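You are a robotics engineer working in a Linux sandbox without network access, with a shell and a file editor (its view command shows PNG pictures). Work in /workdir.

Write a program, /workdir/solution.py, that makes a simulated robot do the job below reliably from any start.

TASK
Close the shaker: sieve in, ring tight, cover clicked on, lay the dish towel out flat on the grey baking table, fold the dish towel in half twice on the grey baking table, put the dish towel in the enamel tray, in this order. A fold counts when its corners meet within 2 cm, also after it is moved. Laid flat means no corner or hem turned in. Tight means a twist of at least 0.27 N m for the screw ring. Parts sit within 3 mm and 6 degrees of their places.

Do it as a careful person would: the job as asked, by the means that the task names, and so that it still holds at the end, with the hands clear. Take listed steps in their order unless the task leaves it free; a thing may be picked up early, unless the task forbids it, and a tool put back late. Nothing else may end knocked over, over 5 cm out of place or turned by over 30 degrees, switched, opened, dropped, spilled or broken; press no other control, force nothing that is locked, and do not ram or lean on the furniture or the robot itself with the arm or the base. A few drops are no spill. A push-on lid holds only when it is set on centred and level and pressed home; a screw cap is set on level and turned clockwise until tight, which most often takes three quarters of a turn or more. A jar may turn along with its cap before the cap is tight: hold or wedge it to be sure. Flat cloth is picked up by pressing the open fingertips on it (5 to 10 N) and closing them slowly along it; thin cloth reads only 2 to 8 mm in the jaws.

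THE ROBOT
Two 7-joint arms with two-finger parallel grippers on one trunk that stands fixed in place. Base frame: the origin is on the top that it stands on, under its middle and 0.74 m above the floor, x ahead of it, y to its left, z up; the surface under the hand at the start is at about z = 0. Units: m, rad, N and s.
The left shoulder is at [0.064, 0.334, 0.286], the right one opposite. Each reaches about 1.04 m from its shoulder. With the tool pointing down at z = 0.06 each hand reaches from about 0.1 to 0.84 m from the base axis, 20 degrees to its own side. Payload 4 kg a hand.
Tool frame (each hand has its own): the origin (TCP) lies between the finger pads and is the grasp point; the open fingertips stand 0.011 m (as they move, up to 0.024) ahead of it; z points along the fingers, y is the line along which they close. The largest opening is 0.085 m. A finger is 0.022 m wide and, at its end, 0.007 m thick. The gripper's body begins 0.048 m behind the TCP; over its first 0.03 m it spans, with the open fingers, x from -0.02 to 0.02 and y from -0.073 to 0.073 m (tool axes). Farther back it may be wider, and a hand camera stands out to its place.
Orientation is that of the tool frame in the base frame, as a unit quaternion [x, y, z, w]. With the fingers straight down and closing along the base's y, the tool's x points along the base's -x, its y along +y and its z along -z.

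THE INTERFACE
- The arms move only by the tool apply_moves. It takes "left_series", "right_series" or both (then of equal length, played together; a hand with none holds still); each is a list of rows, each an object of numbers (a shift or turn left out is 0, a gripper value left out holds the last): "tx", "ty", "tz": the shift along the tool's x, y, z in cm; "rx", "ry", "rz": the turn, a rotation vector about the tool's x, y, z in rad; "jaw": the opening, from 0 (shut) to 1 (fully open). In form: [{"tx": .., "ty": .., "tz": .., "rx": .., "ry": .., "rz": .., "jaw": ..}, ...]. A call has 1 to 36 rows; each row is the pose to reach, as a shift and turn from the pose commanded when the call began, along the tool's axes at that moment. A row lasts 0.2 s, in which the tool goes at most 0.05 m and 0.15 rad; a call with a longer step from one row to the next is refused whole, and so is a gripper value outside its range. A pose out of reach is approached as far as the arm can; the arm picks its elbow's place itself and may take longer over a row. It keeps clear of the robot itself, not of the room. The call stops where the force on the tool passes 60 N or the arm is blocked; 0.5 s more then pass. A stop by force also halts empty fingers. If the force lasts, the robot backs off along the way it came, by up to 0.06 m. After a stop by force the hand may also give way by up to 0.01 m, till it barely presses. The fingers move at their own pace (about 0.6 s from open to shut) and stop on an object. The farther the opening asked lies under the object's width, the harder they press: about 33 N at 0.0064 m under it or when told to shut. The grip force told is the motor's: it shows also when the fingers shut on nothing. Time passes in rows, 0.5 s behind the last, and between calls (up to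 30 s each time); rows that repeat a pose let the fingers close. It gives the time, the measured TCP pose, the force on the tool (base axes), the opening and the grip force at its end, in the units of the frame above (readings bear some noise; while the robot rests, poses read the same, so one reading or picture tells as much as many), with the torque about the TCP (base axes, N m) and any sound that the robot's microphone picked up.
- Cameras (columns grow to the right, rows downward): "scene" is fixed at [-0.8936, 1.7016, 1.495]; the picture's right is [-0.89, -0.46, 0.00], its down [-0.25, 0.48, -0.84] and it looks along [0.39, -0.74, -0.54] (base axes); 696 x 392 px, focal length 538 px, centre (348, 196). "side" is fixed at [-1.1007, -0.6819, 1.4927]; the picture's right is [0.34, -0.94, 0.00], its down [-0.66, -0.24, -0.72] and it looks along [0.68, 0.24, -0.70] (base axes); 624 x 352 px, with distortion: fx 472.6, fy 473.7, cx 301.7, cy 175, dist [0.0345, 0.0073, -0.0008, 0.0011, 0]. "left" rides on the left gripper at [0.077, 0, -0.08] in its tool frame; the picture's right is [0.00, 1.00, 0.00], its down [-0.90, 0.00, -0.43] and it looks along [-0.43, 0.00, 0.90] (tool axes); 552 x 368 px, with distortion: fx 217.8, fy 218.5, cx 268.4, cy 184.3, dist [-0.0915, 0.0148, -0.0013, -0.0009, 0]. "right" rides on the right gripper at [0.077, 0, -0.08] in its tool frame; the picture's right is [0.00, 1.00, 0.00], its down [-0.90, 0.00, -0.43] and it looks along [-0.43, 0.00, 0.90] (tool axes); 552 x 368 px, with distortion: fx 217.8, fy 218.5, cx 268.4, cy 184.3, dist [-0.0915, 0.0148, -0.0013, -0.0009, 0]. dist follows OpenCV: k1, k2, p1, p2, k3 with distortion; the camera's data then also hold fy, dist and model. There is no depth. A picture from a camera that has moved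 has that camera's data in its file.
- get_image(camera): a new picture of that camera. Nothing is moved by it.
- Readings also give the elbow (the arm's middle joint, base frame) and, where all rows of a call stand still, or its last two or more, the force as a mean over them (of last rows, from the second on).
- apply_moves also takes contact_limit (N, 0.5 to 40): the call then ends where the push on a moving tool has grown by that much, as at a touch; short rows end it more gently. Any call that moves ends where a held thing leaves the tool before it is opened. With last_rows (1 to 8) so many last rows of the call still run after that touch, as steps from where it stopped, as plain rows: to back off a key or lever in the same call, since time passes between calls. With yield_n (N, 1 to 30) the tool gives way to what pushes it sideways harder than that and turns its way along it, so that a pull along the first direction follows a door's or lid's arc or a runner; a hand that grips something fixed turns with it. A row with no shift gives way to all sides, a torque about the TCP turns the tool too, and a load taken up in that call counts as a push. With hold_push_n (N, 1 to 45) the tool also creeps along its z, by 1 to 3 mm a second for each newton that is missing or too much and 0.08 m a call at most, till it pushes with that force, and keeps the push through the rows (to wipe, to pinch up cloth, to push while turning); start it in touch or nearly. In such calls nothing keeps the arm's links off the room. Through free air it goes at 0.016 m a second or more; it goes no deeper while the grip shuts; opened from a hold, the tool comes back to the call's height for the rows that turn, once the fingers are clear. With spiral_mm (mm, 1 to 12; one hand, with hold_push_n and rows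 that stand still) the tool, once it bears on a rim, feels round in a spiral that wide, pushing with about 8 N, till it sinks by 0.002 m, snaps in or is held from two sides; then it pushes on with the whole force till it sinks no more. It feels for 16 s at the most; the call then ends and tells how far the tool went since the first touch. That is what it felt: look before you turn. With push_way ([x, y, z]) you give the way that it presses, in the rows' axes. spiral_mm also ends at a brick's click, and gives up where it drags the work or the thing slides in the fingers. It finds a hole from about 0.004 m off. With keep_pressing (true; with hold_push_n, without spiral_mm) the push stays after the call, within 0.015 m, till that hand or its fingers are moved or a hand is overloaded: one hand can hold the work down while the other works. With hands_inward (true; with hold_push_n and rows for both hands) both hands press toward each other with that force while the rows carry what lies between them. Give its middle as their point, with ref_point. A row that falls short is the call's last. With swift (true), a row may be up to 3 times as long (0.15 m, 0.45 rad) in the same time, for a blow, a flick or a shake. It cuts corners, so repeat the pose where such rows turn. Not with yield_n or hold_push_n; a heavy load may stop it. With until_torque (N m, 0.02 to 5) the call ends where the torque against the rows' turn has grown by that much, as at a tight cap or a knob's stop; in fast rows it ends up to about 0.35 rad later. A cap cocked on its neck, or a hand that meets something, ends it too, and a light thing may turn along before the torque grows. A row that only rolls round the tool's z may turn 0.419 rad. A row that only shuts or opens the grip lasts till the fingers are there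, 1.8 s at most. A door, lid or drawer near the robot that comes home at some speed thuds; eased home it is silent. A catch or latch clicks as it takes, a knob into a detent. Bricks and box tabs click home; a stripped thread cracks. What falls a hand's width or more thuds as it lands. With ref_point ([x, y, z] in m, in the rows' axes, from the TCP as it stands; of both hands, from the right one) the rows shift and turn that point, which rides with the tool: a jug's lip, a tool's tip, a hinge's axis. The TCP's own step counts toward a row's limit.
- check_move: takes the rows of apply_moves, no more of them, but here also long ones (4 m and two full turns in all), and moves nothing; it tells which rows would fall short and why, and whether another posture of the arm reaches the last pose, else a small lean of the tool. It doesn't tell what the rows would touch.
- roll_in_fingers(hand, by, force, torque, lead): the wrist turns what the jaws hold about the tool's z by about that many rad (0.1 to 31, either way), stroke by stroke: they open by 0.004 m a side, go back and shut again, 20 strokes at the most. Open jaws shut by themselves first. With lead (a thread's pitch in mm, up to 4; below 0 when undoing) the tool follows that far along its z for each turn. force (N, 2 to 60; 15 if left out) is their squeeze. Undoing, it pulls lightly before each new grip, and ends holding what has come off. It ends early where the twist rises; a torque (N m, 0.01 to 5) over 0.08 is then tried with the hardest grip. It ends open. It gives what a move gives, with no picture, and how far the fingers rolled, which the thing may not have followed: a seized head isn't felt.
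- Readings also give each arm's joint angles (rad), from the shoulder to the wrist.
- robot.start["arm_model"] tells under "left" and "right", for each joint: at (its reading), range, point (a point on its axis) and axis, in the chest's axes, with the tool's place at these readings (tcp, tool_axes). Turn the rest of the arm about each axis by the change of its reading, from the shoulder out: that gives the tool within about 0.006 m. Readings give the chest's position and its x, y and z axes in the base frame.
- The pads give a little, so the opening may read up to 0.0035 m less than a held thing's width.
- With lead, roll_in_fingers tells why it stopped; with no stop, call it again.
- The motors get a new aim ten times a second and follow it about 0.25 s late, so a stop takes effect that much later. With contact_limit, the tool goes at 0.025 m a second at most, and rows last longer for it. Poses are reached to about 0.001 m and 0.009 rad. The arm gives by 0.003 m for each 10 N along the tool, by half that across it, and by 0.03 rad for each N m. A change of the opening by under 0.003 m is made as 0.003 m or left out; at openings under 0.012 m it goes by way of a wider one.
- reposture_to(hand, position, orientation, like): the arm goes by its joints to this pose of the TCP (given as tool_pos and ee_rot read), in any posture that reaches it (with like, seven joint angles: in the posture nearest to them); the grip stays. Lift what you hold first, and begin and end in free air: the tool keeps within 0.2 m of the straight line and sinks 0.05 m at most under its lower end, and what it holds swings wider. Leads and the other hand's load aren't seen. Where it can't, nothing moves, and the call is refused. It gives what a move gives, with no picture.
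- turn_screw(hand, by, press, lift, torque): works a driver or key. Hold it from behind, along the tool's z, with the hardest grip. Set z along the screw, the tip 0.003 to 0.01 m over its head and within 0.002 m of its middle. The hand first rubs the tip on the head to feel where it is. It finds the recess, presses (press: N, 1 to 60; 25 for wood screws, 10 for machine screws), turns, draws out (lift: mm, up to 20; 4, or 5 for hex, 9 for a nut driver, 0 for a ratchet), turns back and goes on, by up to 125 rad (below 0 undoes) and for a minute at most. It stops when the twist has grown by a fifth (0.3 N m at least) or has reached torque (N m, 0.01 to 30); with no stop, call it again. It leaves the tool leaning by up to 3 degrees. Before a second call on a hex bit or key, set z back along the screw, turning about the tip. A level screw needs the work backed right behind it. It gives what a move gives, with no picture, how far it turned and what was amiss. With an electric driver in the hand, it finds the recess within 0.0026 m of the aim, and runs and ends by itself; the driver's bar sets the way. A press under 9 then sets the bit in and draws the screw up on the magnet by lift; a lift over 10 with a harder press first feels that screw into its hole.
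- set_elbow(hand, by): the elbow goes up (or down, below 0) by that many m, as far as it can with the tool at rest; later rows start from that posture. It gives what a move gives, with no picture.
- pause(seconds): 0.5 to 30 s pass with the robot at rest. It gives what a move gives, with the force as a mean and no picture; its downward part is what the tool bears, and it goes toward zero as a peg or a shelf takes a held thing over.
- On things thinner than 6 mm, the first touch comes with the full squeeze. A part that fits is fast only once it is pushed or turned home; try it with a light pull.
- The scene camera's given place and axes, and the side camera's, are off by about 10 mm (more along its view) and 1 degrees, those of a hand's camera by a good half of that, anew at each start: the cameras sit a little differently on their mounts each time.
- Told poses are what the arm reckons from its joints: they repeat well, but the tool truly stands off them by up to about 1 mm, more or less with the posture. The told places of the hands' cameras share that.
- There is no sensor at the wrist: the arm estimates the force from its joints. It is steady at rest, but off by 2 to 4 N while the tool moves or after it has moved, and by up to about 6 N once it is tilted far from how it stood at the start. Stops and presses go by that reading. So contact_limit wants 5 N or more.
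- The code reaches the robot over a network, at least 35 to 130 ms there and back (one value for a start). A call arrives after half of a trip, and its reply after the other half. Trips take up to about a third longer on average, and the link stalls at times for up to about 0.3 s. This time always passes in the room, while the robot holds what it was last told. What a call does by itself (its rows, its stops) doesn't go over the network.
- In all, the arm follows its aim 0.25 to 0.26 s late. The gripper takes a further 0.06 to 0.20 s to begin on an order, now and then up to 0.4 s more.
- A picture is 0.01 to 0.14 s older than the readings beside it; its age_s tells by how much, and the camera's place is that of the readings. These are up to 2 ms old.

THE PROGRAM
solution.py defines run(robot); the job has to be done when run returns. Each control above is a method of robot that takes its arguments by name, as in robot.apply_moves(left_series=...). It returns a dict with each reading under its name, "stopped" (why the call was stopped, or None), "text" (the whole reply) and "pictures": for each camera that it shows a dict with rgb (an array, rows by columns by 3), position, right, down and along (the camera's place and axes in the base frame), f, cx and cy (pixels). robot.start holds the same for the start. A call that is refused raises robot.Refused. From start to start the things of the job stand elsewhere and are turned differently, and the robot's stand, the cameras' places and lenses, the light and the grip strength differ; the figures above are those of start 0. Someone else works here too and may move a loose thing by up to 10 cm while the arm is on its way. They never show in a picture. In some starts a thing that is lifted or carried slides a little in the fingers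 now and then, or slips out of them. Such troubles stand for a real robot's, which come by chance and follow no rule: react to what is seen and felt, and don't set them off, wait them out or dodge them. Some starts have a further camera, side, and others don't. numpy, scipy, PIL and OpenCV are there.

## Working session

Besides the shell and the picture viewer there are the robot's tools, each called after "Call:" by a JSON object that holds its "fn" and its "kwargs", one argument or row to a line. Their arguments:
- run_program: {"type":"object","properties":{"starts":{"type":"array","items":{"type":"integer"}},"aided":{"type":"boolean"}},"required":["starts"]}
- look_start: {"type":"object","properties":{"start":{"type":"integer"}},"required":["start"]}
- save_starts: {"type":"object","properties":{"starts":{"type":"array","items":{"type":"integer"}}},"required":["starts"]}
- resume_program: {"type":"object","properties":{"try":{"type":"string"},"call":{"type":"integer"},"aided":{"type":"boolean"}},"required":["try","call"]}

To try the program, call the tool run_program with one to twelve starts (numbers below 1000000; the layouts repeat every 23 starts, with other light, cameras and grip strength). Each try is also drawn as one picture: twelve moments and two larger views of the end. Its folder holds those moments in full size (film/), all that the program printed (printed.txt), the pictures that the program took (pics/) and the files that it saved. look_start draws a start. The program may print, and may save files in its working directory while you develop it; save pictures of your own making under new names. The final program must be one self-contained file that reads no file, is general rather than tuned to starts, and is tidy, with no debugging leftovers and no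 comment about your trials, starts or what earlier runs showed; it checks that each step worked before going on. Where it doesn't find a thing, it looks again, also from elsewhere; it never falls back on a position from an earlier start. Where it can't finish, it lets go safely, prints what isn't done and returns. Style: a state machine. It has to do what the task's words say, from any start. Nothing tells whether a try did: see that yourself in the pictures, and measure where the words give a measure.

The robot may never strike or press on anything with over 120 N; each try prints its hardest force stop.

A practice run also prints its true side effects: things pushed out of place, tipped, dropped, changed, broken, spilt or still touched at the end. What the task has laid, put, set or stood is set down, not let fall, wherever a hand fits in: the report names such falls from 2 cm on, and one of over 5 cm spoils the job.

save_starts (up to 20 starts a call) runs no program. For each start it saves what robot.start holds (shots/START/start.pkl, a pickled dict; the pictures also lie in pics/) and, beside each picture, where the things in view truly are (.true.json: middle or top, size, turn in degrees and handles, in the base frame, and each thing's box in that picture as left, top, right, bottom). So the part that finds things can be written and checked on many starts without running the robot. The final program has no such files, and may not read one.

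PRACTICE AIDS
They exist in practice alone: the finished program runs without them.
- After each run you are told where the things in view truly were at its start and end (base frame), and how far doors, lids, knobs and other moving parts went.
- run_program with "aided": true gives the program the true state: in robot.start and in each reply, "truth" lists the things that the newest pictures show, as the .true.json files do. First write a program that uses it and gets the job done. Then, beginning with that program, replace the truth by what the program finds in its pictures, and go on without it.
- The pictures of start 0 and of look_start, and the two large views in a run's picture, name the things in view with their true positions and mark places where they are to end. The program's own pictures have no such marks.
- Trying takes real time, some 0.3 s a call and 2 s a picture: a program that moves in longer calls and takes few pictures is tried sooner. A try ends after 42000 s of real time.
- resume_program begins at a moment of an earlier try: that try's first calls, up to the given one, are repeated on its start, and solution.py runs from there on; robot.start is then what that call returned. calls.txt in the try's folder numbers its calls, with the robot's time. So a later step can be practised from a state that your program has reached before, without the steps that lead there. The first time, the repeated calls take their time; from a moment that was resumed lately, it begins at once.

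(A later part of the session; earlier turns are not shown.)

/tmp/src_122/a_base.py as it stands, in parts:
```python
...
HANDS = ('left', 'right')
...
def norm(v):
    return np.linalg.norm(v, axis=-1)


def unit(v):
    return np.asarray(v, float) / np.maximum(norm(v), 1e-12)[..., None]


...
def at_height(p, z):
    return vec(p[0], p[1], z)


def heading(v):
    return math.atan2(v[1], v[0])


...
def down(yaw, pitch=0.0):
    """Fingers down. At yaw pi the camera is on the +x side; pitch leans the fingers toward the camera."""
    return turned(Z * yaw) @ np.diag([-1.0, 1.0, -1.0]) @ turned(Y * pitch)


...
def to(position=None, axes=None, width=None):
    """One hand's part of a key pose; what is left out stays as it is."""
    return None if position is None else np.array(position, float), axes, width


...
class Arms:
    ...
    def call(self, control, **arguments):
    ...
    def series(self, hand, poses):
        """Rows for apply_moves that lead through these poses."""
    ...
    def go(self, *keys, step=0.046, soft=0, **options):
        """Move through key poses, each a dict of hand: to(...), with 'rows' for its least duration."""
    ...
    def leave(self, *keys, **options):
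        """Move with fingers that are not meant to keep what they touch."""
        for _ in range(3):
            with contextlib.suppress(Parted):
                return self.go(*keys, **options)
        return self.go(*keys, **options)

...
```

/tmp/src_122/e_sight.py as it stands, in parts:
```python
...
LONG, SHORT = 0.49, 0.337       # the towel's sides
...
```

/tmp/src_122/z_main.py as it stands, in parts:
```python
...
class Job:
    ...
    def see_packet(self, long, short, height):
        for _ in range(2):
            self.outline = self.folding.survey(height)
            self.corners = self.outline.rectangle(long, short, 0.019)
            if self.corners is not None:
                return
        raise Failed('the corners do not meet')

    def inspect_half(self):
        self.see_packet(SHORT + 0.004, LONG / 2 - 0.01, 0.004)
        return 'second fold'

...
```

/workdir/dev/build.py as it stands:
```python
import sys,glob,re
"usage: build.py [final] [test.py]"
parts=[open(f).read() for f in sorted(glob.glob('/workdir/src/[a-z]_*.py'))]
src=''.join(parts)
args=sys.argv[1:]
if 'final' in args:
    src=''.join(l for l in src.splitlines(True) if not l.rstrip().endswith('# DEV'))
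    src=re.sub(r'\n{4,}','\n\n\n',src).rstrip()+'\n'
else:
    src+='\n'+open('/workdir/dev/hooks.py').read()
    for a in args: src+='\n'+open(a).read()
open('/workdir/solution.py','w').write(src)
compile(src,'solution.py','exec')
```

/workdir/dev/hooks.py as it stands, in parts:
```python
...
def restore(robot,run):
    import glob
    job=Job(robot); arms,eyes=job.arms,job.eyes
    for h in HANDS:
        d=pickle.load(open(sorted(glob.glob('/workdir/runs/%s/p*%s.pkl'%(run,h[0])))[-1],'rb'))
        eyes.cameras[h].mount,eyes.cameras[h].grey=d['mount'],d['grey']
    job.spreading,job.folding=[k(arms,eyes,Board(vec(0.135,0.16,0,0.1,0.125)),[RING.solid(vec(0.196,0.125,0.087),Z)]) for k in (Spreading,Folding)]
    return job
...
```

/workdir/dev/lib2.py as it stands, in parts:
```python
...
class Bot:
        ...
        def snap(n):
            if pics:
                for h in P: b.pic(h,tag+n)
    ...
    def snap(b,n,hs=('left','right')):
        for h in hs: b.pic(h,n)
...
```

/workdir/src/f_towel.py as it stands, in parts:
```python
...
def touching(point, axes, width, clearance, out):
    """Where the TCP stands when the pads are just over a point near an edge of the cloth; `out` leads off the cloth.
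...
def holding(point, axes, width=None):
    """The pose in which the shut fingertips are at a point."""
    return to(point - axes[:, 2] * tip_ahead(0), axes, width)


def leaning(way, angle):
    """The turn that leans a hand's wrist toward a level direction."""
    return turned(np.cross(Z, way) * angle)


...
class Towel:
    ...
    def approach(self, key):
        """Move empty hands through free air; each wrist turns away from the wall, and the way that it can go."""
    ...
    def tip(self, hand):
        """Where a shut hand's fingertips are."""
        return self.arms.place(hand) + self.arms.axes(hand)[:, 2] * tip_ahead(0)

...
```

```bash
cd /workdir; cat dev/hooks.py; cat dev/gather.py; cat dev/stack.py
```

```text
def keep(arms, camera, picture, cam=None, tag=''):
    name='p%03d%s'%(arms.calls,camera[0])
    d=dict(picture); d['last']={k:v for k,v in arms.reading.items() if k not in('pictures','arm_model')}; d['truth']=arms.truth; d['cam']=camera
    if cam: d['mount']=cam.mount.copy(); d['grey']=cam.grey
    pickle.dump(d,open(name+'.pkl','wb'))
    cv2.imwrite(name+tag+'.png',picture['rgb'][:,:,::-1])
    if not tag: say(arms.calls,'pic',name)
def thing(arms,name):
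    if not isinstance(name,str): name={'can':'shaker can','sieve':'sieve top','ring':'screw ring','cover':'dust cover'}[name.name]
    t=next((t for t in arms.truth or [] if t['name']==name),None)
    return t and {k:v for k,v in t.items() if k in('centre','tilt','own_corners','lies_open','yaw')}
    
def corners(arms):
    return np.array(thing(arms,'dish towel')['own_corners'])
def gaps(arms,tag):
    t=thing(arms,'dish towel')
    if not t: return say('GAPS',tag,'unseen')
    c=np.array(t['own_corners']); D=lambda i,j:int(1000*norm(c[i]-c[j]))
    say('GAPS',tag,' '.join('(%d %d %d)'%tuple(np.round(p*1000)) for p in c),'01:%d 32:%d 03:%d 12:%d 02:%d 13:%d'%(D(0,1),D(3,2),D(0,3),D(1,2),D(0,2),D(1,3)),t.get('lies_open'))
def snap(eyes,tag,hands=HANDS):
    for h in hands:
        p=eyes.arms.call('get_image',camera=h)['pictures'][h]; keep(eyes.arms,h,p,eyes.cameras.get(h),tag)
    gaps(eyes.arms,tag)
def lowest(arms):
    t=thing(arms,'dish towel')
    if not t: return 'unseen'
    c=np.array(t['own_corners']); return 'true', int(c[:,2].argmin()), c[c[:,2].argmin()].tolist()
def draw(arms,o):
    p=o.plan; im=cv2.applyColorMap(np.clip((p.dye+0.2)*200,0,255).astype(np.uint8),cv2.COLORMAP_TURBO)
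    for q,tr in zip(((o.points-p.origin)*1000).astype(int),o.true): im[q[0],q[1]]=255*tr
    t=thing(arms,'dish towel')
    for i,c in enumerate(t['own_corners'] if t else []):
        q=((np.array(c)-p.origin)*1000).astype(int); cv2.circle(im,(int(q[1]),int(q[0])),2,(255,0,255),-1)
    for tip in o.tips():
        q=((tip.place-p.origin)*1000).astype(int); r=(q+tip.out*30).astype(int); cv2.line(im,(int(q[1]),int(q[0])),(int(r[1]),int(r[0])),(255,255,255) if tip.angle<1.9 else (0,0,0),2)
    cv2.imwrite('p%03dmap.png'%arms.calls,im[::-1,::-1]); gaps(arms,'survey')
def start_no(): return int(os.getcwd().split('start')[-1]) if 'start' in os.getcwd() else 0
def setup(robot):
    job=Job(robot); arms,eyes,sh=job.arms,job.eyes,job.shaker; f='/workdir/dev/state_%d.pkl'%start_no()
    if not os.path.exists(f):
        sh.prepare()
        pickle.dump(({h:(c.mount,c.grey) for h,c in eyes.cameras.items()},sh.can,[RING.solid(*sh.loose[RING])] if RING in sh.loose else []),open(f,'wb'))
    cams,can,red=pickle.load(open(f,'rb'))
    job.spreading,job.folding=[k(arms,eyes,Board(vec(0.135,0.16,0,0.1,0.125)),red) for k in (Spreading,Folding)]
    for h in HANDS: eyes.cameras[h].mount,eyes.cameras[h].grey=cams[h]
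    return job
def peek(eyes,hand='left'):
    eyes.arms.call('get_image',camera=hand); return corners(eyes.arms)
def mm(v): return np.round(np.array(v)*1000).astype(int).tolist()
def restore(robot,run):
    import glob
    job=Job(robot); arms,eyes=job.arms,job.eyes
    for h in HANDS:
        d=pickle.load(open(sorted(glob.glob('/workdir/runs/%s/p*%s.pkl'%(run,h[0])))[-1],'rb'))
        eyes.cameras[h].mount,eyes.cameras[h].grey=d['mount'],d['grey']
    job.spreading,job.folding=[k(arms,eyes,Board(vec(0.135,0.16,0,0.1,0.125)),[RING.solid(vec(0.196,0.125,0.087),Z)]) for k in (Spreading,Folding)]
    return job
def nearest_corner(arms,corner,out):
    t=thing(arms,'dish towel')
    if not t: return None
    c=np.array(t['own_corners']); i=int(norm(c-corner).argmin()); return 'c%d'%i, 'd', mm((corner-c[i])@out), 'z', mm(c[i,2])
"per second fold: how much of each layer the pinch drew in"
import sys,re,numpy as np
def cs(l): return np.array([[int(v) for v in p.split()] for p in re.findall(r'\(([-\d ]+)\)',l)])
for d in sys.argv[1:]:
    L=open(d+'/log.txt').read().split('\n'); order=None; on=False; w=''
    for i,l in enumerate(L):
        if l.startswith('GAPS') and '(' in l: c=cs(l); tag=l.split()[1]
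        if l.startswith('STATE first fold'): order=[np.argmax(c@w_) for w_ in((1,-1,0),(1,1,0),(-1,1,0),(-1,-1,0))]
        m=re.search(r' r \[[^\]]*\] F(\[[^\]]*\]) w([\d.]+)',l)
        if m: w='F%s w%s'%m.groups()
        if l.startswith('CENTRED'):
            if order is None: order=[3,2,1,0]
            h=c[order]; on=True; print(d[5:],''.join(map(str,order)),'short y',h[1,1]-h[0,1],h[2,1]-h[3,1],'lower-upper x',h[1,0]-h[0,0],h[2,0]-h[3,0])
        if on and l.startswith('GAPS') and '(' in l:
            q=c[order]
            if tag in('shut','closed'): print('   %-7s in'%tag,((q-h)[:,0]*[-1,-1,1,1]).tolist(),'dy',(q-h)[:,1].tolist(),w)
            if tag=='apex': print('   apex    z ',(q[:,2].min()-q[:,2]).tolist(),w)
            if tag=='landed':
                u=np.array([0.995,0.1,0]) if int(d[5:8])<120 else np.array([-0.995,0.1,0]); v=np.array([-0.1,.995,0]) if int(d[5:8])<120 else np.array([-0.1,-.995,0])
                x,y=q@u,q@v; print('   landed  y ',np.round(y-y.max()).astype(int).tolist(),'x',np.round(x-x.max()).astype(int).tolist(),w); on=False
        if l.startswith('FAILED'): on=False
"per second fold: the four corners (T Ti Bi B) in the packet's frame at each stage, and the largest gap"
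import sys,re,numpy as np
def cs(l): return np.array([[int(v) for v in p.split()] for p in re.findall(r'\(([-\d ]+)\)',l)])
for d in sys.argv[1:]:
    L=open(d+'/log.txt').read().split('\n'); order=None; on=False; state=''
    for i,l in enumerate(L):
        if l.startswith('GAPS') and '(' in l: c=cs(l); tag=l.split()[1]
        if l.startswith('STATE'): state=l[6:l.index(' call')]
        if l.startswith('STATE first fold'): order=[np.argmax(c@w) for w in((1,-1,0),(1,1,0),(-1,1,0),(-1,-1,0))]; flat=c[order,2]
        if l.startswith('CENTRED'):
            if order is None:
                f=np.argsort(-c[:,0]); T=max(f[:2],key=lambda k:c[k,2]-c[k,1]*.01); T=int(open(d+'/top').read()) if __import__('os').path.exists(d+'/top') else T
                Ti=[k for k in f[:2] if k!=T][0]; order=[T,Ti,(T+2)%4,(Ti+2)%4]; flat=None
            h=c[order]; on=True; print(d[5:],'order',''.join(map(str,order)),'flat z',flat,'half: lower short y',h[1,1]-h[0,1],h[2,1]-h[3,1],'lower-upper x',h[1,0]-h[0,0],h[2,0]-h[3,0],l[l.index(']]')+3:])
        if state in('inspect','untangle','take out'): on=False
        if on and l.startswith('GAPS') and '(' in l and (tag in('landed','pressed','taut') or tag=='survey'):
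            q=c[order].astype(float); u=np.array([0.995,0.1,0])
            if state=='inspect tray':
                r=[x for x in L[i:i+4] if x.startswith('RECT')]
                if r:
                    r=np.array(eval(r[0][5:r[0].index(' sides')]),float); u=np.r_[r[1]-r[0]+r[2]-r[3],0]; u/=np.linalg.norm(u); u*=np.sign(u[:2]@(q.mean(0)[:2]-r.mean(0)))
            v=np.cross([0,0,1],u); x,y=q@u,q@v; D=np.linalg.norm(q[:,None]-q,axis=-1)
            print('   %-8s x'%(tag if tag!='survey' else state[8:]),np.round(x-x.max()).astype(int),'y',np.round(y-y.max()).astype(int),'z',c[order,2],'gap %.0f (2D %.0f)'%(D.max(),np.linalg.norm(q[:,None,:2]-q[:,:2],axis=-1).max()))
        if on and l.startswith(('STAGGER','FAILED')): print('      ',l[:60] if l[0]=='F' else ' '.join(l.split()[:3]))
```

```bash
cd /workdir; cut -c1-220 runs/127_start205/log.txt | head -60; cat dev/mont.py; sed -n 1,12p runs/127_start205/printed.txt
```

```text
STATE inspect half call 0 t 301.2
1 apply t=304.9(3) l [0.4902, 0.1797, 0.2806] F[-0.6, 0.3, 1.1] w0.0851 g0 r [0.4899, -0.1796, 0.2811] F[-0.4, 1.1, 0.0] w0.0851 g0
2 pic p002l
3 pic p003r
GAPS survey (285 -96 16) (286 -86 16) (623 -100 3) (621 -102 3) 01:10 32:2 03:336 12:337 02:338 13:335 0.52
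RECT [[278, -96], [623, -101], [625, 142], [282, 141]] sides [345, 243, 343, 237] bulge 8 skew 1 blunt [9, 2, 3, 1]
STATE second fold call 3 t 304.9
4 apply t=308.6(3) r [0.4702, -0.1331, 0.2804] F[0.4, -0.8, 1.3] w0.0525 g0
5 apply t=312.0(2) l [0.4526, 0.1239, 0.0898] F[1.1, 0.0, -1.1] w0.0525 g0 r [0.4511, -0.0868, 0.0899] F[-1.5, 1.0, 1.0] w0.0525 g0
6 pic p006l
WIDTH [-173, 172]
7 pic p007r
WIDTH [-174, 175]
CENTRED [[453, 142, 0], [451, -104, 0]] [-0.7, -2.9, 0.3, -7.2]
LINE [454, 142, 0] [456, -104, 0]
8 apply t=312.9(0) l [0.4543, 0.1246, 0.0845] F[-0.3, 0.0, -1.2] w0.0525 g0 r [0.4561, -0.078, 0.085] F[-1.3, -0.2, 0.2] w0.0525 g0
9 apply t=314.0(1) l [0.454, 0.1254, 0.0255] F[-1.7, -1.8, 0.2] w0.0525 g0 r [0.4559, -0.0789, 0.0249] F[-1.0, 0.9, 1.6] w0.0525 g0
10 apply t=317.0(16) l [0.4554, 0.1233, 0.026] F[-3.3, -3.8, 10.5] w0.0129 g2 r [0.4567, -0.0771, 0.027] F[0.3, 2.2, 9.3] w0.0125 g1
GAPS shut (308 -99 13) (307 -95 12) (608 -101 1) (604 -100 3) 01:4 32:4 03:296 12:301 02:300 13:297 0.45
13 apply t=317.9(5) l [0.4543, 0.1249, 0.0274] F[-1.6, -3.4, -0.2] w0.0119 g0 r [0.4555, -0.0783, 0.0278] F[-0.3, 1.1, 0.7] w0.0119 g0
14 apply t=324.4(30) l [0.4553, 0.1234, 0.031] F[-1.7, -1.1, 2.0] w0.0033 g6 r [0.4566, -0.078, 0.0319] F[-1.3, 1.0, -1.3] w0.0036 g38
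GAPS closed (307 -99 13) (306 -95 12) (609 -99 1) (605 -98 3) 01:4 32:4 03:298 12:303 02:302 13:299 0.46
17 apply t=329.5(21) l [0.5174, -0.2657, 0.1966] F[-1.7, -0.7, 2.4] w0.0033 g5 r [0.3172, -0.2478, 0.1984] F[0.8, 3.3, 1.2] w0.0036 g39
GAPS apex (296 -261 27) (298 -261 19) (289 -275 17) (293 -278 27) 01:8 32:11 03:17 12:16 02:18 13:19 0.07
19 apply t=333.4(19) l [0.5431, -0.0216, 0.048] F[-2.4, -2.7, 1.5] w0.0033 g6 r [0.3405, -0.0169, 0.0496] F[1.5, -0.2, 2.3] w0.0036 g38
    | right hand out of reach, approached as far as the arm can: row 12 (row 12: joint 6 at its end (1 is at the shoulder); short by 0.013 m and 0.035 rad)
FAILED second fold a pose was out of reach
20 apply t=334.3(3) l [0.5423, -0.0216, 0.0896] F[-2.8, -5.1, 2.6] w0.0033 g5 r [0.3407, -0.015, 0.0712] F[1.7, 0.8, 0.8] w0.0036 g39
    | right hand out of reach, approached as far as the arm can: row 1 (row 1: joint 6 at its end (1 is at the shoulder); short by 0.019 m and 0.017 rad)
FAILED letting go a pose was out of reach
21 apply t=335.0(3) l [0.5424, -0.0215, 0.0899] F[-2.1, -4.5, 2.7] w0.0033 g5 r [0.3415, -0.0143, 0.0867] F[1.1, -0.2, 0.3] w0.0036 g38
    | right hand out of reach, approached as far as the arm can: row 1 (row 1: joint 6 at its end (1 is at the shoulder); short by 0.003 m and 0.017 rad)
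FAILED letting go a pose was out of reach
22 apply t=335.8(2) l [0.5423, -0.0216, 0.0899] F[-2.1, -4.5, 2.7] w0.0033 g5 r [0.3415, -0.0144, 0.0903] F[1.9, 0.2, 0.5] w0.0036 g39
23 apply t=336.5(2) l [0.5664, -0.0234, 0.0905] F[-8.0, -1.6, 2.7] w0.0033 g5 r [0.3506, -0.0135, 0.0909] F[5.4, 0.5, 0.5] w0.0036 g38
    | right hand out of reach, approached as far as the arm can: row 1 (row 1: joint 6 at its end (1 is at the shoulder); short by 0.022 m and 0.017 rad)
FAILED letting go a pose was out of reach
STATE inspect call 23 t 336.5
import sys,cv2,numpy as np,os
def mont(files,out,cols=2,scale=1.0,crop=None):
    ims=[]
    for f in files:
        im=cv2.imread(f) if isinstance(f,str) else f
        if crop: im=im[crop[1]:crop[3],crop[0]:crop[2]]
        im=cv2.resize(im,None,fx=scale,fy=scale,interpolation=cv2.INTER_CUBIC if scale>1 else cv2.INTER_AREA)
        if isinstance(f,str): cv2.putText(im,os.path.basename(os.path.dirname(f))[-12:]+'/'+os.path.basename(f)[:-4],(4,14),0,0.45,(0,255,255),1)
        ims.append(im)
    H=max(i.shape[0] for i in ims);W=max(i.shape[1] for i in ims)
    rows=(len(ims)+cols-1)//cols
    o=np.zeros((H*rows,W*cols,3),np.uint8)
    for k,i in enumerate(ims):
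        o[(k//cols)*H:(k//cols)*H+i.shape[0],(k%cols)*W:(k%cols)*W+i.shape[1]]=i
    cv2.imwrite(out,o)
if __name__=='__main__':
    mont([f for f in sys.argv[4:] if '*' not in f],sys.argv[1],int(sys.argv[2]),float(sys.argv[3]))
second fold, at 333 s: a pose was out of reach
letting go: a pose was out of reach
letting go: a pose was out of reach
letting go: a pose was out of reach
```

View /workdir/runs/127_start205/film.png

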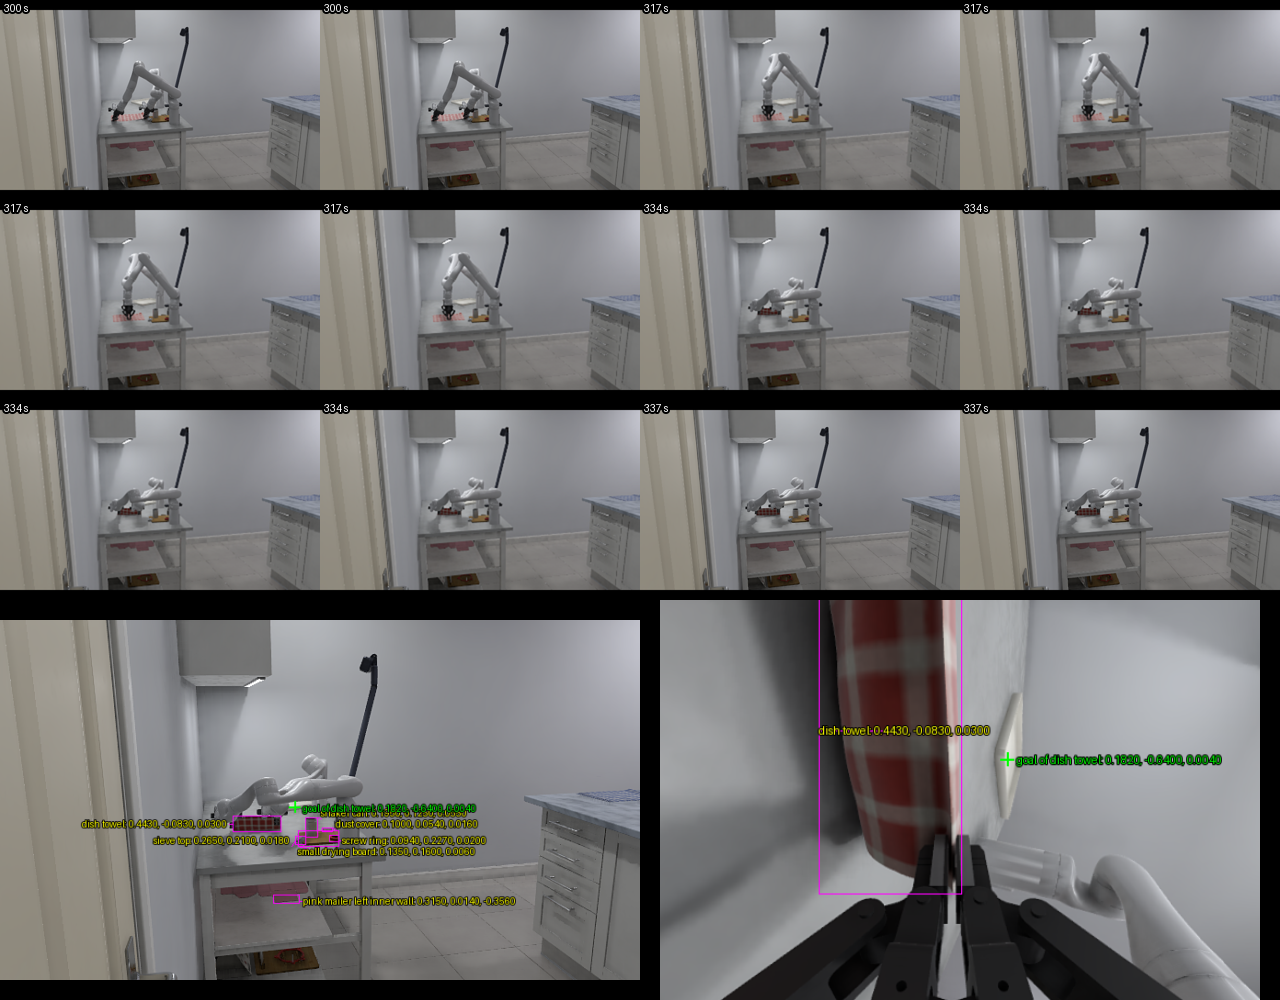

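```bash
cd /workdir; cat > dev/t.py <<'EOF'
def edge_pinch(f, spots, depth, width, step, push=8):
    "spots: point on the hem, axes, out"
    arms=f.arms
    widths=[width]*3+list(np.arange(width-0.008,0.010,-0.008))+[0]
    def pose(h,w):
        p,axes,out=spots[h]
        t=leaning(out, math.asin(step/(max(w,0.016)+0.004)))@axes
        centre=p-out*(depth-w/2)
        q=touching(centre,t,width,0.005,out)
        return q,t,w
    f.approach({h:to(pose(h,width)[0]+Z*0.06,pose(h,width)[1],width) for h in spots})
    arms.leave({h:to(pose(h,width)[0]) for h in spots})
    arms.call('apply_moves',**{h+'_series':arms.series(h,[pose(h,w) for w in widths]) for h in spots},hold_push_n=push)
    snap(f.eyes,'shut',list(spots))

def run(robot):
    job=restore(robot,'113_start205'); job.folding.pale=np.array([False,True])
    f=job.folding; arms=job.arms
    job.inspect_half(); c=job.corners
    near=c[np.argsort(c[:,0])[:2]]; far=c[np.argsort(c[:,0])[2:]]
    near=near[np.argsort(-near[:,1])]; far=far[np.argsort(-far[:,1])]
    near[1,0]=0.283
    along=unit(near[0]-near[1]); way=-np.cross(Z,along)
    axes=down(heading(along)); depth=0.033
    P={'left':near[0]-along*0.05,'right':near[1]+along*0.035}
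    Q={'left':far[0]-along*0.05,'right':far[1]+along*0.035}
    edge_pinch(f,{h:(P[h],axes,-way) for h in HANDS},depth,0.046,0.0022)
    def both(u,z,lean):
        return {h:holding(at_height((P[h]+Q[h])/2+(Q[h]-P[h])*(0.5-depth/SHORT)*u,z),leaning(way,lean)@axes,0) for h in HANDS}
    arms.leave(both(-0.97,0.02,0))
    snap(job.eyes,'lifted',['right'])
    arms.go(both(-0.7,0.06,0),both(-0.3,0.1,0),both(0.1,0.11,0),soft=3)
    snap(job.eyes,'apex',['right'])
    arms.go(both(0.55,0.09,0.1),both(0.8,0.05,0.2),both(0.94,0.022,0.25),both(1.0,0.012,0.25),soft=3)
    snap(job.eyes,'landed')
    arms.leave({**{h:holding(at_height(f.tip(h)+way*0.012,0.02),arms.axes(h),0.04) for h in HANDS},'rows':3})
    snap(job.eyes,'open',['right'])
    arms.leave({h:holding(f.tip(h)+way*0.02+Z*0.05,axes) for h in HANDS})
    snap(job.eyes,'off')
    job.see_packet(LONG/2,SHORT/2,0.008)
EOF
python3 dev/build.py dev/t.py
```

```text
(no output)
```

Call:
{"fn": "resume_program", "kwargs": {
  "try": "113_start205",
  "call": 185,
  "aided": true
}}

```text
start 205: the program crashed; ended at 319 s after 13 calls; force stops 0; side effects: dish towel is still touched; picture: runs/128_start205/film.png
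truly, at the start (base frame, m): sieve top middle [0.265, 0.21, 0.018], turned 12.0 degrees; screw ring middle [0.094, 0.227, 0.02], turned -133.0 degrees; dust cover middle [0.1, 0.054, 0.016], turned -85.0 degrees; dish towel middle [0.18, -0.188, 0.027], its own corners [[0.28, -0.267, 0.001], [0.147, -0.192, 0.001], [0.008, -0.181, 0.008], [0.27, -0.231, 0.032]], 16% lying open; grey baking table top [0.33, -0.23, 0.0], turned 90.0 degrees; towel tray top [0.182, -0.64, 0.004], turned -63.0 degrees; enamel tray middle [0.182, -0.64, 0.014], turned -63.0 degrees
truly, at the end (base frame, m): sieve top middle [0.265, 0.21, 0.018], turned 12.0 degrees; screw ring middle [0.094, 0.227, 0.02], turned -133.0 degrees; dust cover middle [0.1, 0.054, 0.016], turned -85.0 degrees; dish towel middle [0.495, 0.018, 0.033], its own corners [[0.47, -0.078, 0.142], [0.464, -0.082, 0.134], [0.617, -0.099, 0.002], [0.615, -0.101, 0.003]], 29% lying open; grey baking table top [0.33, -0.23, 0.0], turned 90.0 degrees; towel tray top [0.182, -0.64, 0.004], turned -63.0 degrees; shaker can middle [0.195, 0.125, 0.055], turned -90.0 degrees; small drying board middle [0.135, 0.16, 0.006], turned -90.0 degrees
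truly, parts that move: pink mailer left outer wall turns from 90 (shut) to 0 (open) degrees: 0 at the start, 0 to 0 on the way, 0 at the end; pink mailer left inner wall turns from 90 (shut) to 0 (open) degrees: 0 at the start, 0 to 0 on the way, 0 at the end; pink mailer left front ear turns from 90 (shut) to 0 (open) degrees: -0 at the start, -0 to -0 on the way, -0 at the end; pink mailer left back ear turns from 90 (shut) to 0 (open) degrees: 0 at the start, 0 to 0 on the way, 0 at the end; pink mailer front wall turns from 90 (shut) to 0 (open) degrees: 0 at the start, 0 to 0 on the way, 0 at the end; pink mailer back wall turns from 90 (shut) to 0 (open) degrees: -0 at the start, -0 to -0 on the way, -0 at the end; pink mailer left lid wing turns from 90 (shut) to 0 (open) degrees: 0 at the start, 0 to 0 on the way, 0 at the end
Traceback (most recent call last):
  File "solution.py", line 2218, in run
    arms.go(both(0.55,0.09,0.1),both(0.8,0.05,0.2),both(0.94,0.022,0.25),both(1.0,0.012,0.25),soft=3)
    ~~~~~~~^^^^^^^^^^^^^^^^^^^^^^^^^^^^^^^^^^^^^^^^^^^^^^^^^^^^^^^^^^^^^^^^^^^^^^^^^^^^^^^^^^^^^^^^^^
  File "solution.py", line 222, in go
    raise Failed(f'the {h} hand would come too near the furniture')
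<run_path>.Failed: the left hand would come too near the furniture
```

```bash
cd /workdir; cut -c1-200 runs/128_start205/log.txt; cd runs/128_start205; python3 ../../dev/mont.py ../../v/a.png 3 0.8 p*shut.png p*lifted.png p*apex.png p*landed.png p*open.png p*off.png
```

```text
1 apply t=304.9(4) l [0.4902, 0.1797, 0.2806] F[-0.6, 0.3, 1.1] w0.0851 g0 r [0.4899, -0.1796, 0.2811] F[-0.4, 1.1, 0.0] w0.0851 g0
2 pic p002l
3 pic p003r
GAPS survey (285 -96 16) (286 -86 16) (623 -100 3) (621 -102 3) 01:10 32:2 03:336 12:337 02:338 13:335 0.52
RECT [[278, -96], [623, -101], [625, 142], [282, 141]] sides [345, 243, 343, 237] bulge 8 skew 1 blunt [9, 2, 3, 1]
4 apply t=308.6(2) l [0.3907, 0.1351, 0.2808] F[-0.9, -1.5, 1.1] w0.0465 g0
5 apply t=312.0(4) l [0.2905, 0.0905, 0.0847] F[1.3, 0.5, -1.1] w0.0465 g0 r [0.2918, -0.0608, 0.0846] F[-1.3, 1.0, -0.5] w0.0465 g0
6 apply t=312.9(2) l [0.2915, 0.0914, 0.0253] F[-1.7, -0.7, 0.8] w0.0465 g0 r [0.2924, -0.0605, 0.0245] F[-0.3, 0.8, 0.5] w0.0465 g0
7 apply t=315.6(25) l [0.312, 0.0915, 0.0253] F[-2.5, -0.6, 5.5] w0.0076 g12 r [0.3136, -0.0599, 0.0253] F[-3.3, 0.9, 7.2] w0.0059 g9
GAPS shut (311 -75 33) (307 -78 23) (617 -99 3) (614 -101 3) 01:11 32:3 03:305 12:311 02:308 13:308 0.46
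10 apply t=317.1(13) l [0.3203, 0.0903, 0.0434] F[-1.4, -3.7, 1.1] w0.0076 g12 r [0.3204, -0.0616, 0.0413] F[-1.6, 2.6, 0.4] w0.0043 g38
GAPS lifted (319 -77 50) (317 -80 41) (617 -99 2) (614 -101 3) 01:9 32:3 03:299 12:303 02:302 13:300 0.45
12 apply t=319.3(19) l [0.4668, 0.0906, 0.1341] F[-1.5, -5.8, 0.9] w0.0076 g11 r [0.4671, -0.0626, 0.134] F[-4.0, 5.6, -0.1] w0.0043 g39
GAPS apex (470 -78 142) (464 -82 134) (617 -99 2) (615 -101 3) 01:10 32:3 03:202 12:202 02:204 13:200 0.29
```

View /workdir/v/a.png

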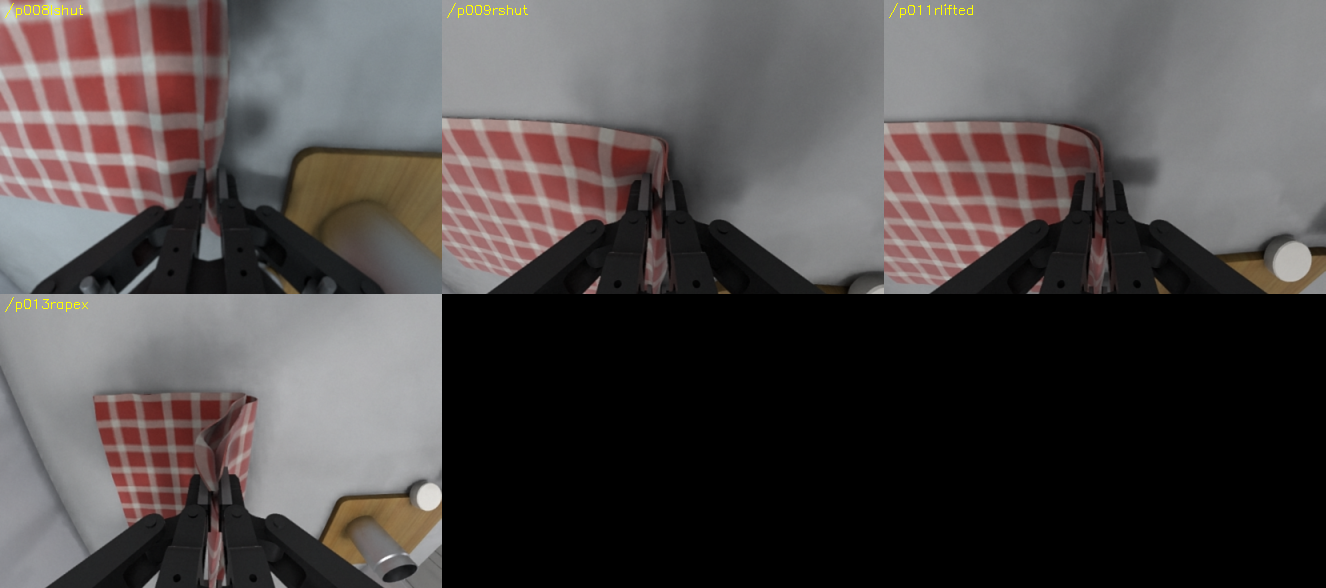

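```bash
cd /workdir; sed -i 's/both(0.8,0.05,0.2),both(0.94,0.022,0.25),both(1.0,0.012,0.25)/both(0.8,0.05,0.15),both(0.94,0.022,0.18),both(1.0,0.012,0.18)/; s/f.tip(h)+way\*0.012,0.02/f.tip(h)+way*0.008,0.02/' dev/t.py; python3 dev/build.py dev/t.py
```

```text
(no output)
```

Call:
{"fn": "resume_program", "kwargs": {
  "try": "113_start205",
  "call": 185,
  "aided": true
}}

```text
start 205: the program ran to its end; ended at 331 s after 26 calls; force stops 0; side effects: none; picture: runs/129_start205/film.png
truly, at the start (base frame, m): sieve top middle [0.265, 0.21, 0.018], turned 12.0 degrees; screw ring middle [0.094, 0.227, 0.02], turned -133.0 degrees; dust cover middle [0.1, 0.054, 0.016], turned -85.0 degrees; dish towel middle [0.18, -0.188, 0.027], its own corners [[0.28, -0.267, 0.001], [0.147, -0.192, 0.001], [0.008, -0.181, 0.008], [0.27, -0.231, 0.032]], 16% lying open; grey baking table top [0.33, -0.23, 0.0], turned 90.0 degrees; towel tray top [0.182, -0.64, 0.004], turned -63.0 degrees; enamel tray middle [0.182, -0.64, 0.014], turned -63.0 degrees
truly, at the end (base frame, m): sieve top middle [0.265, 0.21, 0.018], turned 12.0 degrees; screw ring middle [0.094, 0.227, 0.02], turned -133.0 degrees; dust cover middle [0.1, 0.054, 0.016], turned -85.0 degrees; dish towel middle [0.544, 0.017, 0.004], its own corners [[0.622, -0.101, 0.013], [0.617, -0.101, 0.012], [0.621, -0.101, 0.001], [0.618, -0.103, 0.002]], 26% lying open; grey baking table top [0.33, -0.23, 0.0], turned 90.0 degrees; towel tray top [0.182, -0.64, 0.004], turned -63.0 degrees; shaker can middle [0.195, 0.125, 0.055], turned -90.0 degrees; small drying board middle [0.135, 0.16, 0.006], turned -90.0 degrees
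truly, parts that move: pink mailer left outer wall turns from 90 (shut) to 0 (open) degrees: 0 at the start, 0 to 0 on the way, 0 at the end; pink mailer left inner wall turns from 90 (shut) to 0 (open) degrees: 0 at the start, 0 to 0 on the way, 0 at the end; pink mailer left front ear turns from 90 (shut) to 0 (open) degrees: -0 at the start, -0 to -0 on the way, -0 at the end; pink mailer left back ear turns from 90 (shut) to 0 (open) degrees: 0 at the start, 0 to 0 on the way, 0 at the end; pink mailer front wall turns from 90 (shut) to 0 (open) degrees: 0 at the start, 0 to 0 on the way, 0 at the end; pink mailer back wall turns from 90 (shut) to 0 (open) degrees: -0 at the start, -0 to -0 on the way, -0 at the end; pink mailer left lid wing turns from 90 (shut) to 0 (open) degrees: 0 at the start, 0 to 0 on the way, 0 at the end; pink mailer tuck flap turns from 90 (shut) to 0 (open) degrees: -0 at the start, -0 to -0 on the way, -0 at the end
```

```bash
cd /workdir; cut -c1-200 runs/129_start205/log.txt | tail -n +8; cd runs/129_start205; python3 ../../dev/mont.py ../../v/a.png 3 0.8 p*landed.png p*open.png p*off.png $(ls p*map.png | tail -1)
```

```text
6 apply t=312.8(2) l [0.2921, 0.0924, 0.0252] F[-1.3, -1.1, 0.8] w0.0465 g0 r [0.2923, -0.0612, 0.0243] F[-1.2, 0.0, -0.2] w0.0465 g0
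7 apply t=315.4(25) l [0.3144, 0.0899, 0.0251] F[-3.2, -0.2, 5.9] w0.0092 g30 r [0.314, -0.0591, 0.0255] F[-4.5, 1.0, 7.9] w0.0059 g9
GAPS shut (310 -75 33) (304 -78 25) (616 -101 2) (614 -102 3) 01:10 32:2 03:306 12:313 02:308 13:311 0.46
10 apply t=316.4(8) l [0.3203, 0.0894, 0.0427] F[-1.2, -4.6, 1.3] w0.0092 g30 r [0.32, -0.0618, 0.0408] F[0.7, 3.7, 0.1] w0.0059 g9
GAPS lifted (318 -79 49) (311 -82 40) (616 -101 2) (614 -102 3) 01:11 32:2 03:300 12:307 02:302 13:305 0.45
12 apply t=318.6(17) l [0.4679, 0.0912, 0.1337] F[-1.3, -5.0, 2.5] w0.0092 g30 r [0.4671, -0.0615, 0.1347] F[-3.4, 6.1, 0.3] w0.0059 g9
GAPS apex (474 -78 140) (458 -80 135) (616 -101 2) (614 -102 3) 01:16 32:2 03:197 12:207 02:199 13:205 0.29
14 apply t=320.9(19) l [0.5944, 0.0901, 0.0348] F[1.1, -7.7, 0.3] w0.0092 g30 r [0.5934, -0.0638, 0.0354] F[-2.2, 8.0, 2.1] w0.0059 g8
GAPS landed (592 -83 41) (585 -82 39) (620 -101 3) (617 -103 3) 01:7 32:3 03:49 12:53 02:50 13:52 0.26
17 apply t=322.6(11) l [0.6041, 0.0951, 0.0439] F[0.7, -1.2, 1.0] w0.0399 g0 r [0.6026, -0.069, 0.0428] F[-1.0, 0.1, -1.6] w0.0399 g0
GAPS open (616 -103 18) (615 -98 18) (621 -101 1) (618 -103 2) 01:5 32:3 03:16 12:18 02:17 13:17 0.26
19 apply t=323.6(5) l [0.6197, 0.0964, 0.0943] F[0.0, -2.0, 0.2] w0.0399 g0 r [0.6179, -0.0701, 0.0931] F[0.5, 0.6, 0.2] w0.0399 g0
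GAPS off (622 -101 13) (617 -101 12) (621 -101 1) (618 -103 2) 01:5 32:3 03:11 12:11 02:12 13:10 0.26
22 apply t=324.5(0) l [0.5999, 0.0964, 0.0938] F[-1.1, -2.8, 0.5] w0.0399 g0 r [0.6011, -0.0693, 0.0935] F[0.8, 2.3, 1.2] w0.0399 g0
23 apply t=327.9(3) l [0.554, 0.1374, 0.2805] F[-2.0, -1.5, 1.4] w0.0851 g0
24 apply t=331.2(4) l [0.4905, 0.1795, 0.28] F[-1.0, -1.9, 1.2] w0.0851 g0 r [0.4893, -0.1792, 0.2806] F[1.4, 1.8, -1.9] w0.0848 g0
25 pic p025l
26 pic p026r
GAPS survey (622 -101 13) (617 -101 12) (621 -101 1) (618 -103 2) 01:5 32:3 03:11 12:11 02:12 13:10 0.26
RECT [[622, -108], [634, 143], [461, 148], [450, -101]] sides [251, 173, 249, 172] bulge 6 skew -3 blunt [6, 10, 5, 1]
```

View /workdir/v/a.png

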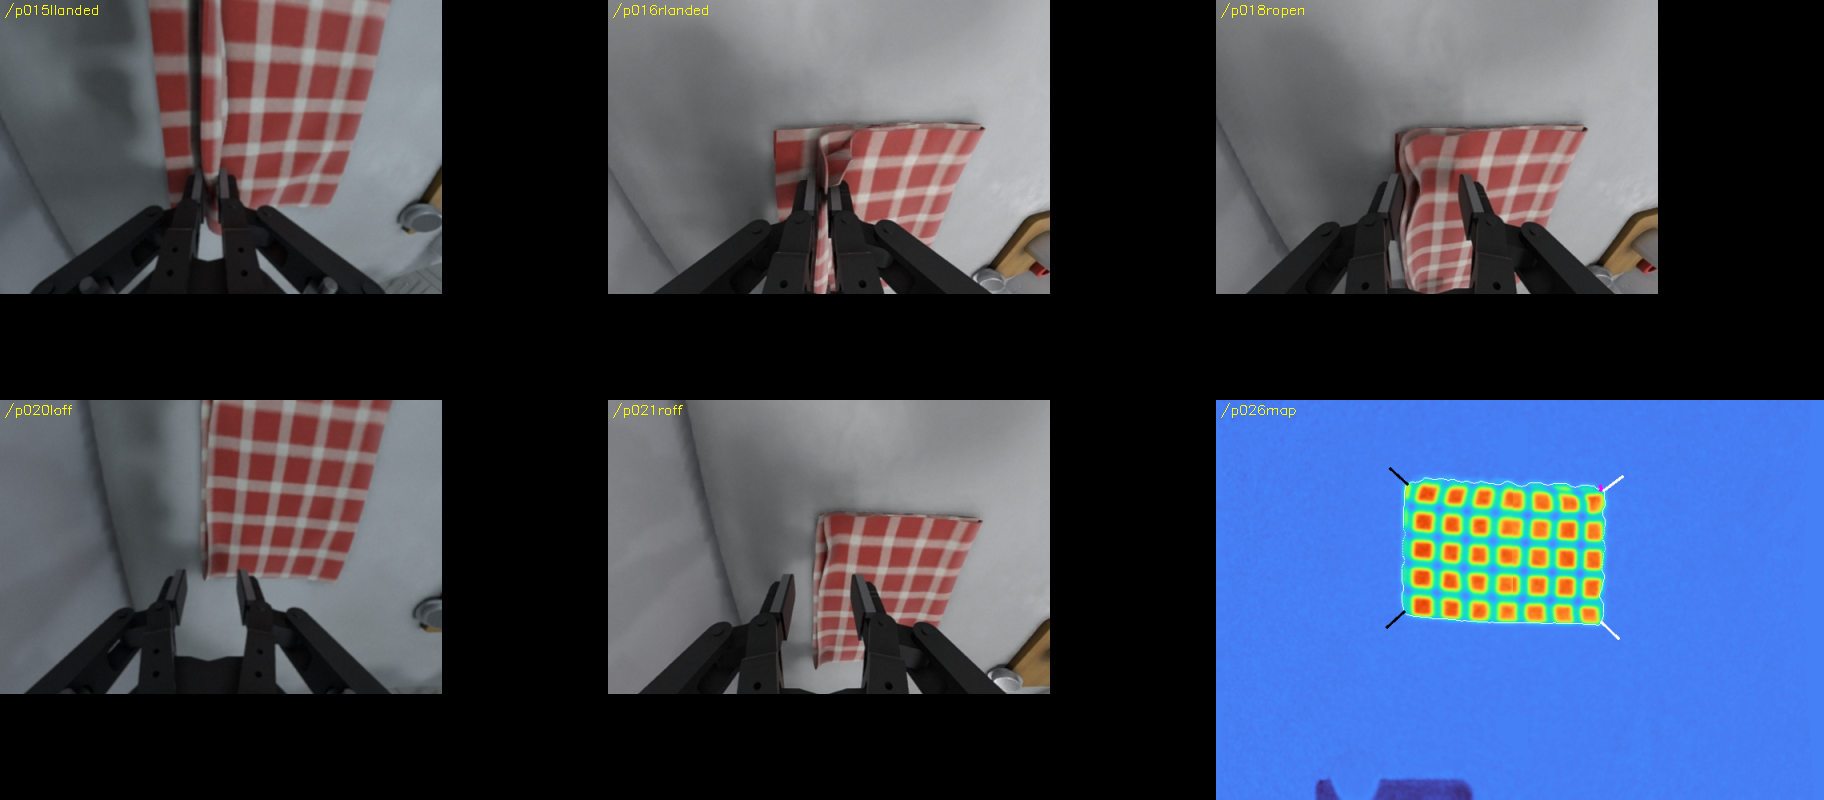

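```bash
cd /workdir; cp -r src /tmp/src_129; for d in runs/111_* runs/113_* runs/119_*; do l=$(grep -m1 -n "STATE first fold" $d/log.txt); n=${l%%:*}; [ -n "$l" ] && echo "$d ${l#*:} | $(head -$n $d/log.txt | grep RECT | tail -1 | cut -c6-62) $(head -$n $d/log.txt | grep GAPS | tail -1 | grep -o ' [-0-9]*)' | tr -d ')\n')"; done; cat > /tmp/tow.py <<'EOF'
import numpy as np,math
from scipy.interpolate import CubicHermiteSpline
u=lambda v:v/np.linalg.norm(v,axis=-1,keepdims=True)
for far in (0.63,0.69):
  for yaw in (-30,0,30):
    for c in ((0.105,-0.55),(0.185,-0.67)):
      a=math.radians(yaw); R=np.array([[math.cos(a),-math.sin(a)],[math.sin(a),math.cos(a)]])
      t=a+np.interp(a,(-0.2,0),(0.86,0.75)); trail=np.array([math.cos(t),math.sin(t)])
      corner=np.array([far,-0.245]); back=u(np.array([-0.168,0.245])); tip=corner+(-0.026,0.03)
      first,last=tip+back*0.2,np.array(c)-R@(0.062,0.06)+trail*0.2
      k=np.array([first,first-back*0.22,last+trail*0.16,last]); cv=CubicHermiteSpline((0,1),k[::3],3*np.diff(k,axis=0)[::2])
      s=np.linspace(0,1,41); T=u(cv(s,1)); F=cv(s)+0.2*T; V=u(np.diff(F,axis=0))
      phi=np.degrees(np.arcsin(T[:-1,0]*V[:,1]-T[:-1,1]*V[:,0]))
      print(far,yaw,c,'phi',phi.min().round(),phi.max().round(),'maxx',F[:,0].max().round(3),'min shoulder',np.linalg.norm(F-(0.06,-0.33),axis=1).min().round(3),'heads',np.degrees(np.arctan2(T[::8,1],T[::8,0])).round())
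EOF
python3 /tmp/tow.py
```

```text
runs/111_start200 STATE first fold call 210 t 327.2 | [[674, -236], [665, 256], [322, 243], [337, -243]] sides   3 4 2 3
runs/111_start201 STATE first fold call 194 t 330.2 | [[664, -233], [661, 255], [320, 251], [327, -239]] sides   1 1 8 1
runs/111_start202 STATE first fold call 110 t 202.8 | [[681, -241], [677, 243], [341, 244], [339, -243]] sides   1 5 2 6
runs/111_start204 STATE first fold call 194 t 297.5 | [[650, -253], [661, 241], [326, 248], [315, -239]] sides   1 3 1 12
runs/111_start205 STATE first fold call 207 t 338.4 | [[630, -262], [654, 230], [314, 243], [296, -247]] sides   10 1 1 7
runs/111_start206 STATE first fold call 195 t 337.0 | [[655, -231], [652, 259], [312, 252], [315, -234]] sides   1 1 3 5
runs/111_start207 STATE first fold call 231 t 357.5 | [[648, -249], [658, 242], [321, 248], [307, -242]] sides   5 8 9 1
runs/111_start208 STATE first fold call 228 t 354.9 | [[656, -253], [659, 241], [318, 240], [312, -246]] sides   3 5 1 1
runs/111_start209 STATE first fold call 101 t 184.5 | [[663, -246], [669, 240], [325, 245], [324, -243]] sides   10 3 2 1
runs/111_start210 STATE first fold call 213 t 307.3 | [[663, -242], [657, 245], [318, 247], [324, -243]] sides   1 1 6 1
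runs/111_start211 STATE first fold call 207 t 349.3 | [[688, -240], [671, 248], [326, 237], [348, -255]] sides   5 1 2 4
runs/113_start200 STATE first fold call 225 t 320.4 | [[678, -239], [670, 245], [331, 242], [338, -248]] sides   5 4 6 1
runs/113_start201 STATE first fold call 268 t 438.9 | [[670, -239], [660, 254], [322, 244], [331, -242]] sides   3 6 1 1
runs/113_start202 STATE first fold call 195 t 317.9 | [[655, -240], [663, 252], [318, 253], [315, -236]] sides   1 1 5 6
runs/113_start204 STATE first fold call 120 t 217.8 | [[675, -244], [662, 243], [322, 234], [337, -256]] sides   5 2 4 1
runs/113_start205 STATE first fold call 169 t 279.6 | [[675, -255], [675, 239], [332, 236], [338, -253]] sides   1 1 1 1
runs/113_start206 STATE first fold call 216 t 334.9 | [[683, -243], [662, 245], [318, 226], [344, -255]] sides   1 3 3 1
runs/113_start207 STATE first fold call 162 t 247.3 | [[662, -218], [638, 272], [299, 249], [328, -236]] sides   11 9 9 1
runs/113_start209 STATE first fold call 126 t 211.8 | [[675, -256], [682, 232], [344, 235], [340, -254]] sides   1 9 2 5
runs/119_start200 STATE first fold call 260 t 470.2 | [[673, -238], [675, 243], [336, 244], [336, -243]] sides   16 1 16 4
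runs/119_start201 STATE first fold call 124 t 226.6 | [[674, -246], [675, 244], [333, 245], [334, -243]] sides   1 8 1 5
runs/119_start202 STATE first fold call 165 t 270.2 | [[658, -247], [661, 244], [323, 243], [326, -246]] sides   14 2 1 7
runs/119_start203 STATE first fold call 105 t 182.9 | [[671, -245], [664, 236], [319, 235], [334, -256]] sides   3 4 1 1
runs/119_start204 STATE first fold call 407 t 602.2 | [[663, -247], [677, 233], [338, 244], [327, -248]] sides   1 1 1 1
runs/119_start205 STATE first fold call 104 t 170.6 | [[675, -268], [662, 224], [321, 211], [338, -280]] sides   1 1 1 4
runs/119_start206 STATE first fold call 253 t 387.8 | [[672, -245], [669, 241], [324, 236], [330, -250]] sides   8 5 1 1
runs/119_start207 STATE first fold call 135 t 238.4 | [[669, -242], [671, 242], [333, 241], [330, -243]] sides   2 1 7 5
runs/119_start208 STATE first fold call 134 t 233.9 | [[683, -260], [682, 232], [338, 226], [343, -258]] sides   3 1 1 1
runs/119_start209 STATE first fold call 209 t 380.5 | [[689, -250], [679, 236], [346, 235], [344, -251]] sides   3 2 14 9
runs/119_start210 STATE first fold call 352 t 503.9 | [[674, -246], [670, 246], [330, 246], [334, -247]] sides   6 11 1 9
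runs/119_start211 STATE first fold call 108 t 179.4 | [[678, -249], [667, 243], [324, 232], [344, -257]] sides   3 1 1 4
0.63 -30 (0.105, -0.55) phi -51.0 -18.0 maxx 0.604 min shoulder 0.244 heads [ -56.  -92. -119. -135. -147. -161.]
0.63 -30 (0.185, -0.67) phi -54.0 -19.0 maxx 0.604 min shoulder 0.363 heads [ -56.  -86. -105. -119. -134. -161.]
0.63 0 (0.105, -0.55) phi -61.0 28.0 maxx 0.604 min shoulder 0.188 heads [ -56.  -98. -130. -142. -145. -137.]
0.63 0 (0.185, -0.67) phi -47.0 -9.0 maxx 0.604 min shoulder 0.353 heads [ -56.  -90. -112. -125. -132. -137.]
0.63 30 (0.105, -0.55) phi -72.0 66.0 maxx 0.604 min shoulder 0.093 heads [ -56. -113. -145. -151. -143. -107.]
0.63 30 (0.185, -0.67) phi -60.0 56.0 maxx 0.604 min shoulder 0.25 heads [ -56. -101. -127. -134. -130. -107.]
0.69 -30 (0.105, -0.55) phi -56.0 -13.0 maxx 0.664 min shoulder 0.239 heads [ -56.  -98. -126. -140. -150. -161.]
0.69 -30 (0.185, -0.67) phi -51.0 -16.0 maxx 0.664 min shoulder 0.363 heads [ -56.  -90. -111. -125. -138. -161.]
0.69 0 (0.105, -0.55) phi -65.0 36.0 maxx 0.664 min shoulder 0.182 heads [ -56. -105. -136. -146. -148. -137.]
0.69 0 (0.185, -0.67) phi -53.0 2.0 maxx 0.664 min shoulder 0.346 heads [ -56.  -95. -119. -130. -136. -137.]
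0.69 30 (0.105, -0.55) phi -74.0 70.0 maxx 0.664 min shoulder 0.092 heads [ -56. -119. -149. -154. -146. -107.]
0.69 30 (0.185, -0.67) phi -64.0 61.0 maxx 0.664 min shoulder 0.247 heads [ -56. -106. -132. -139. -134. -107.]
```

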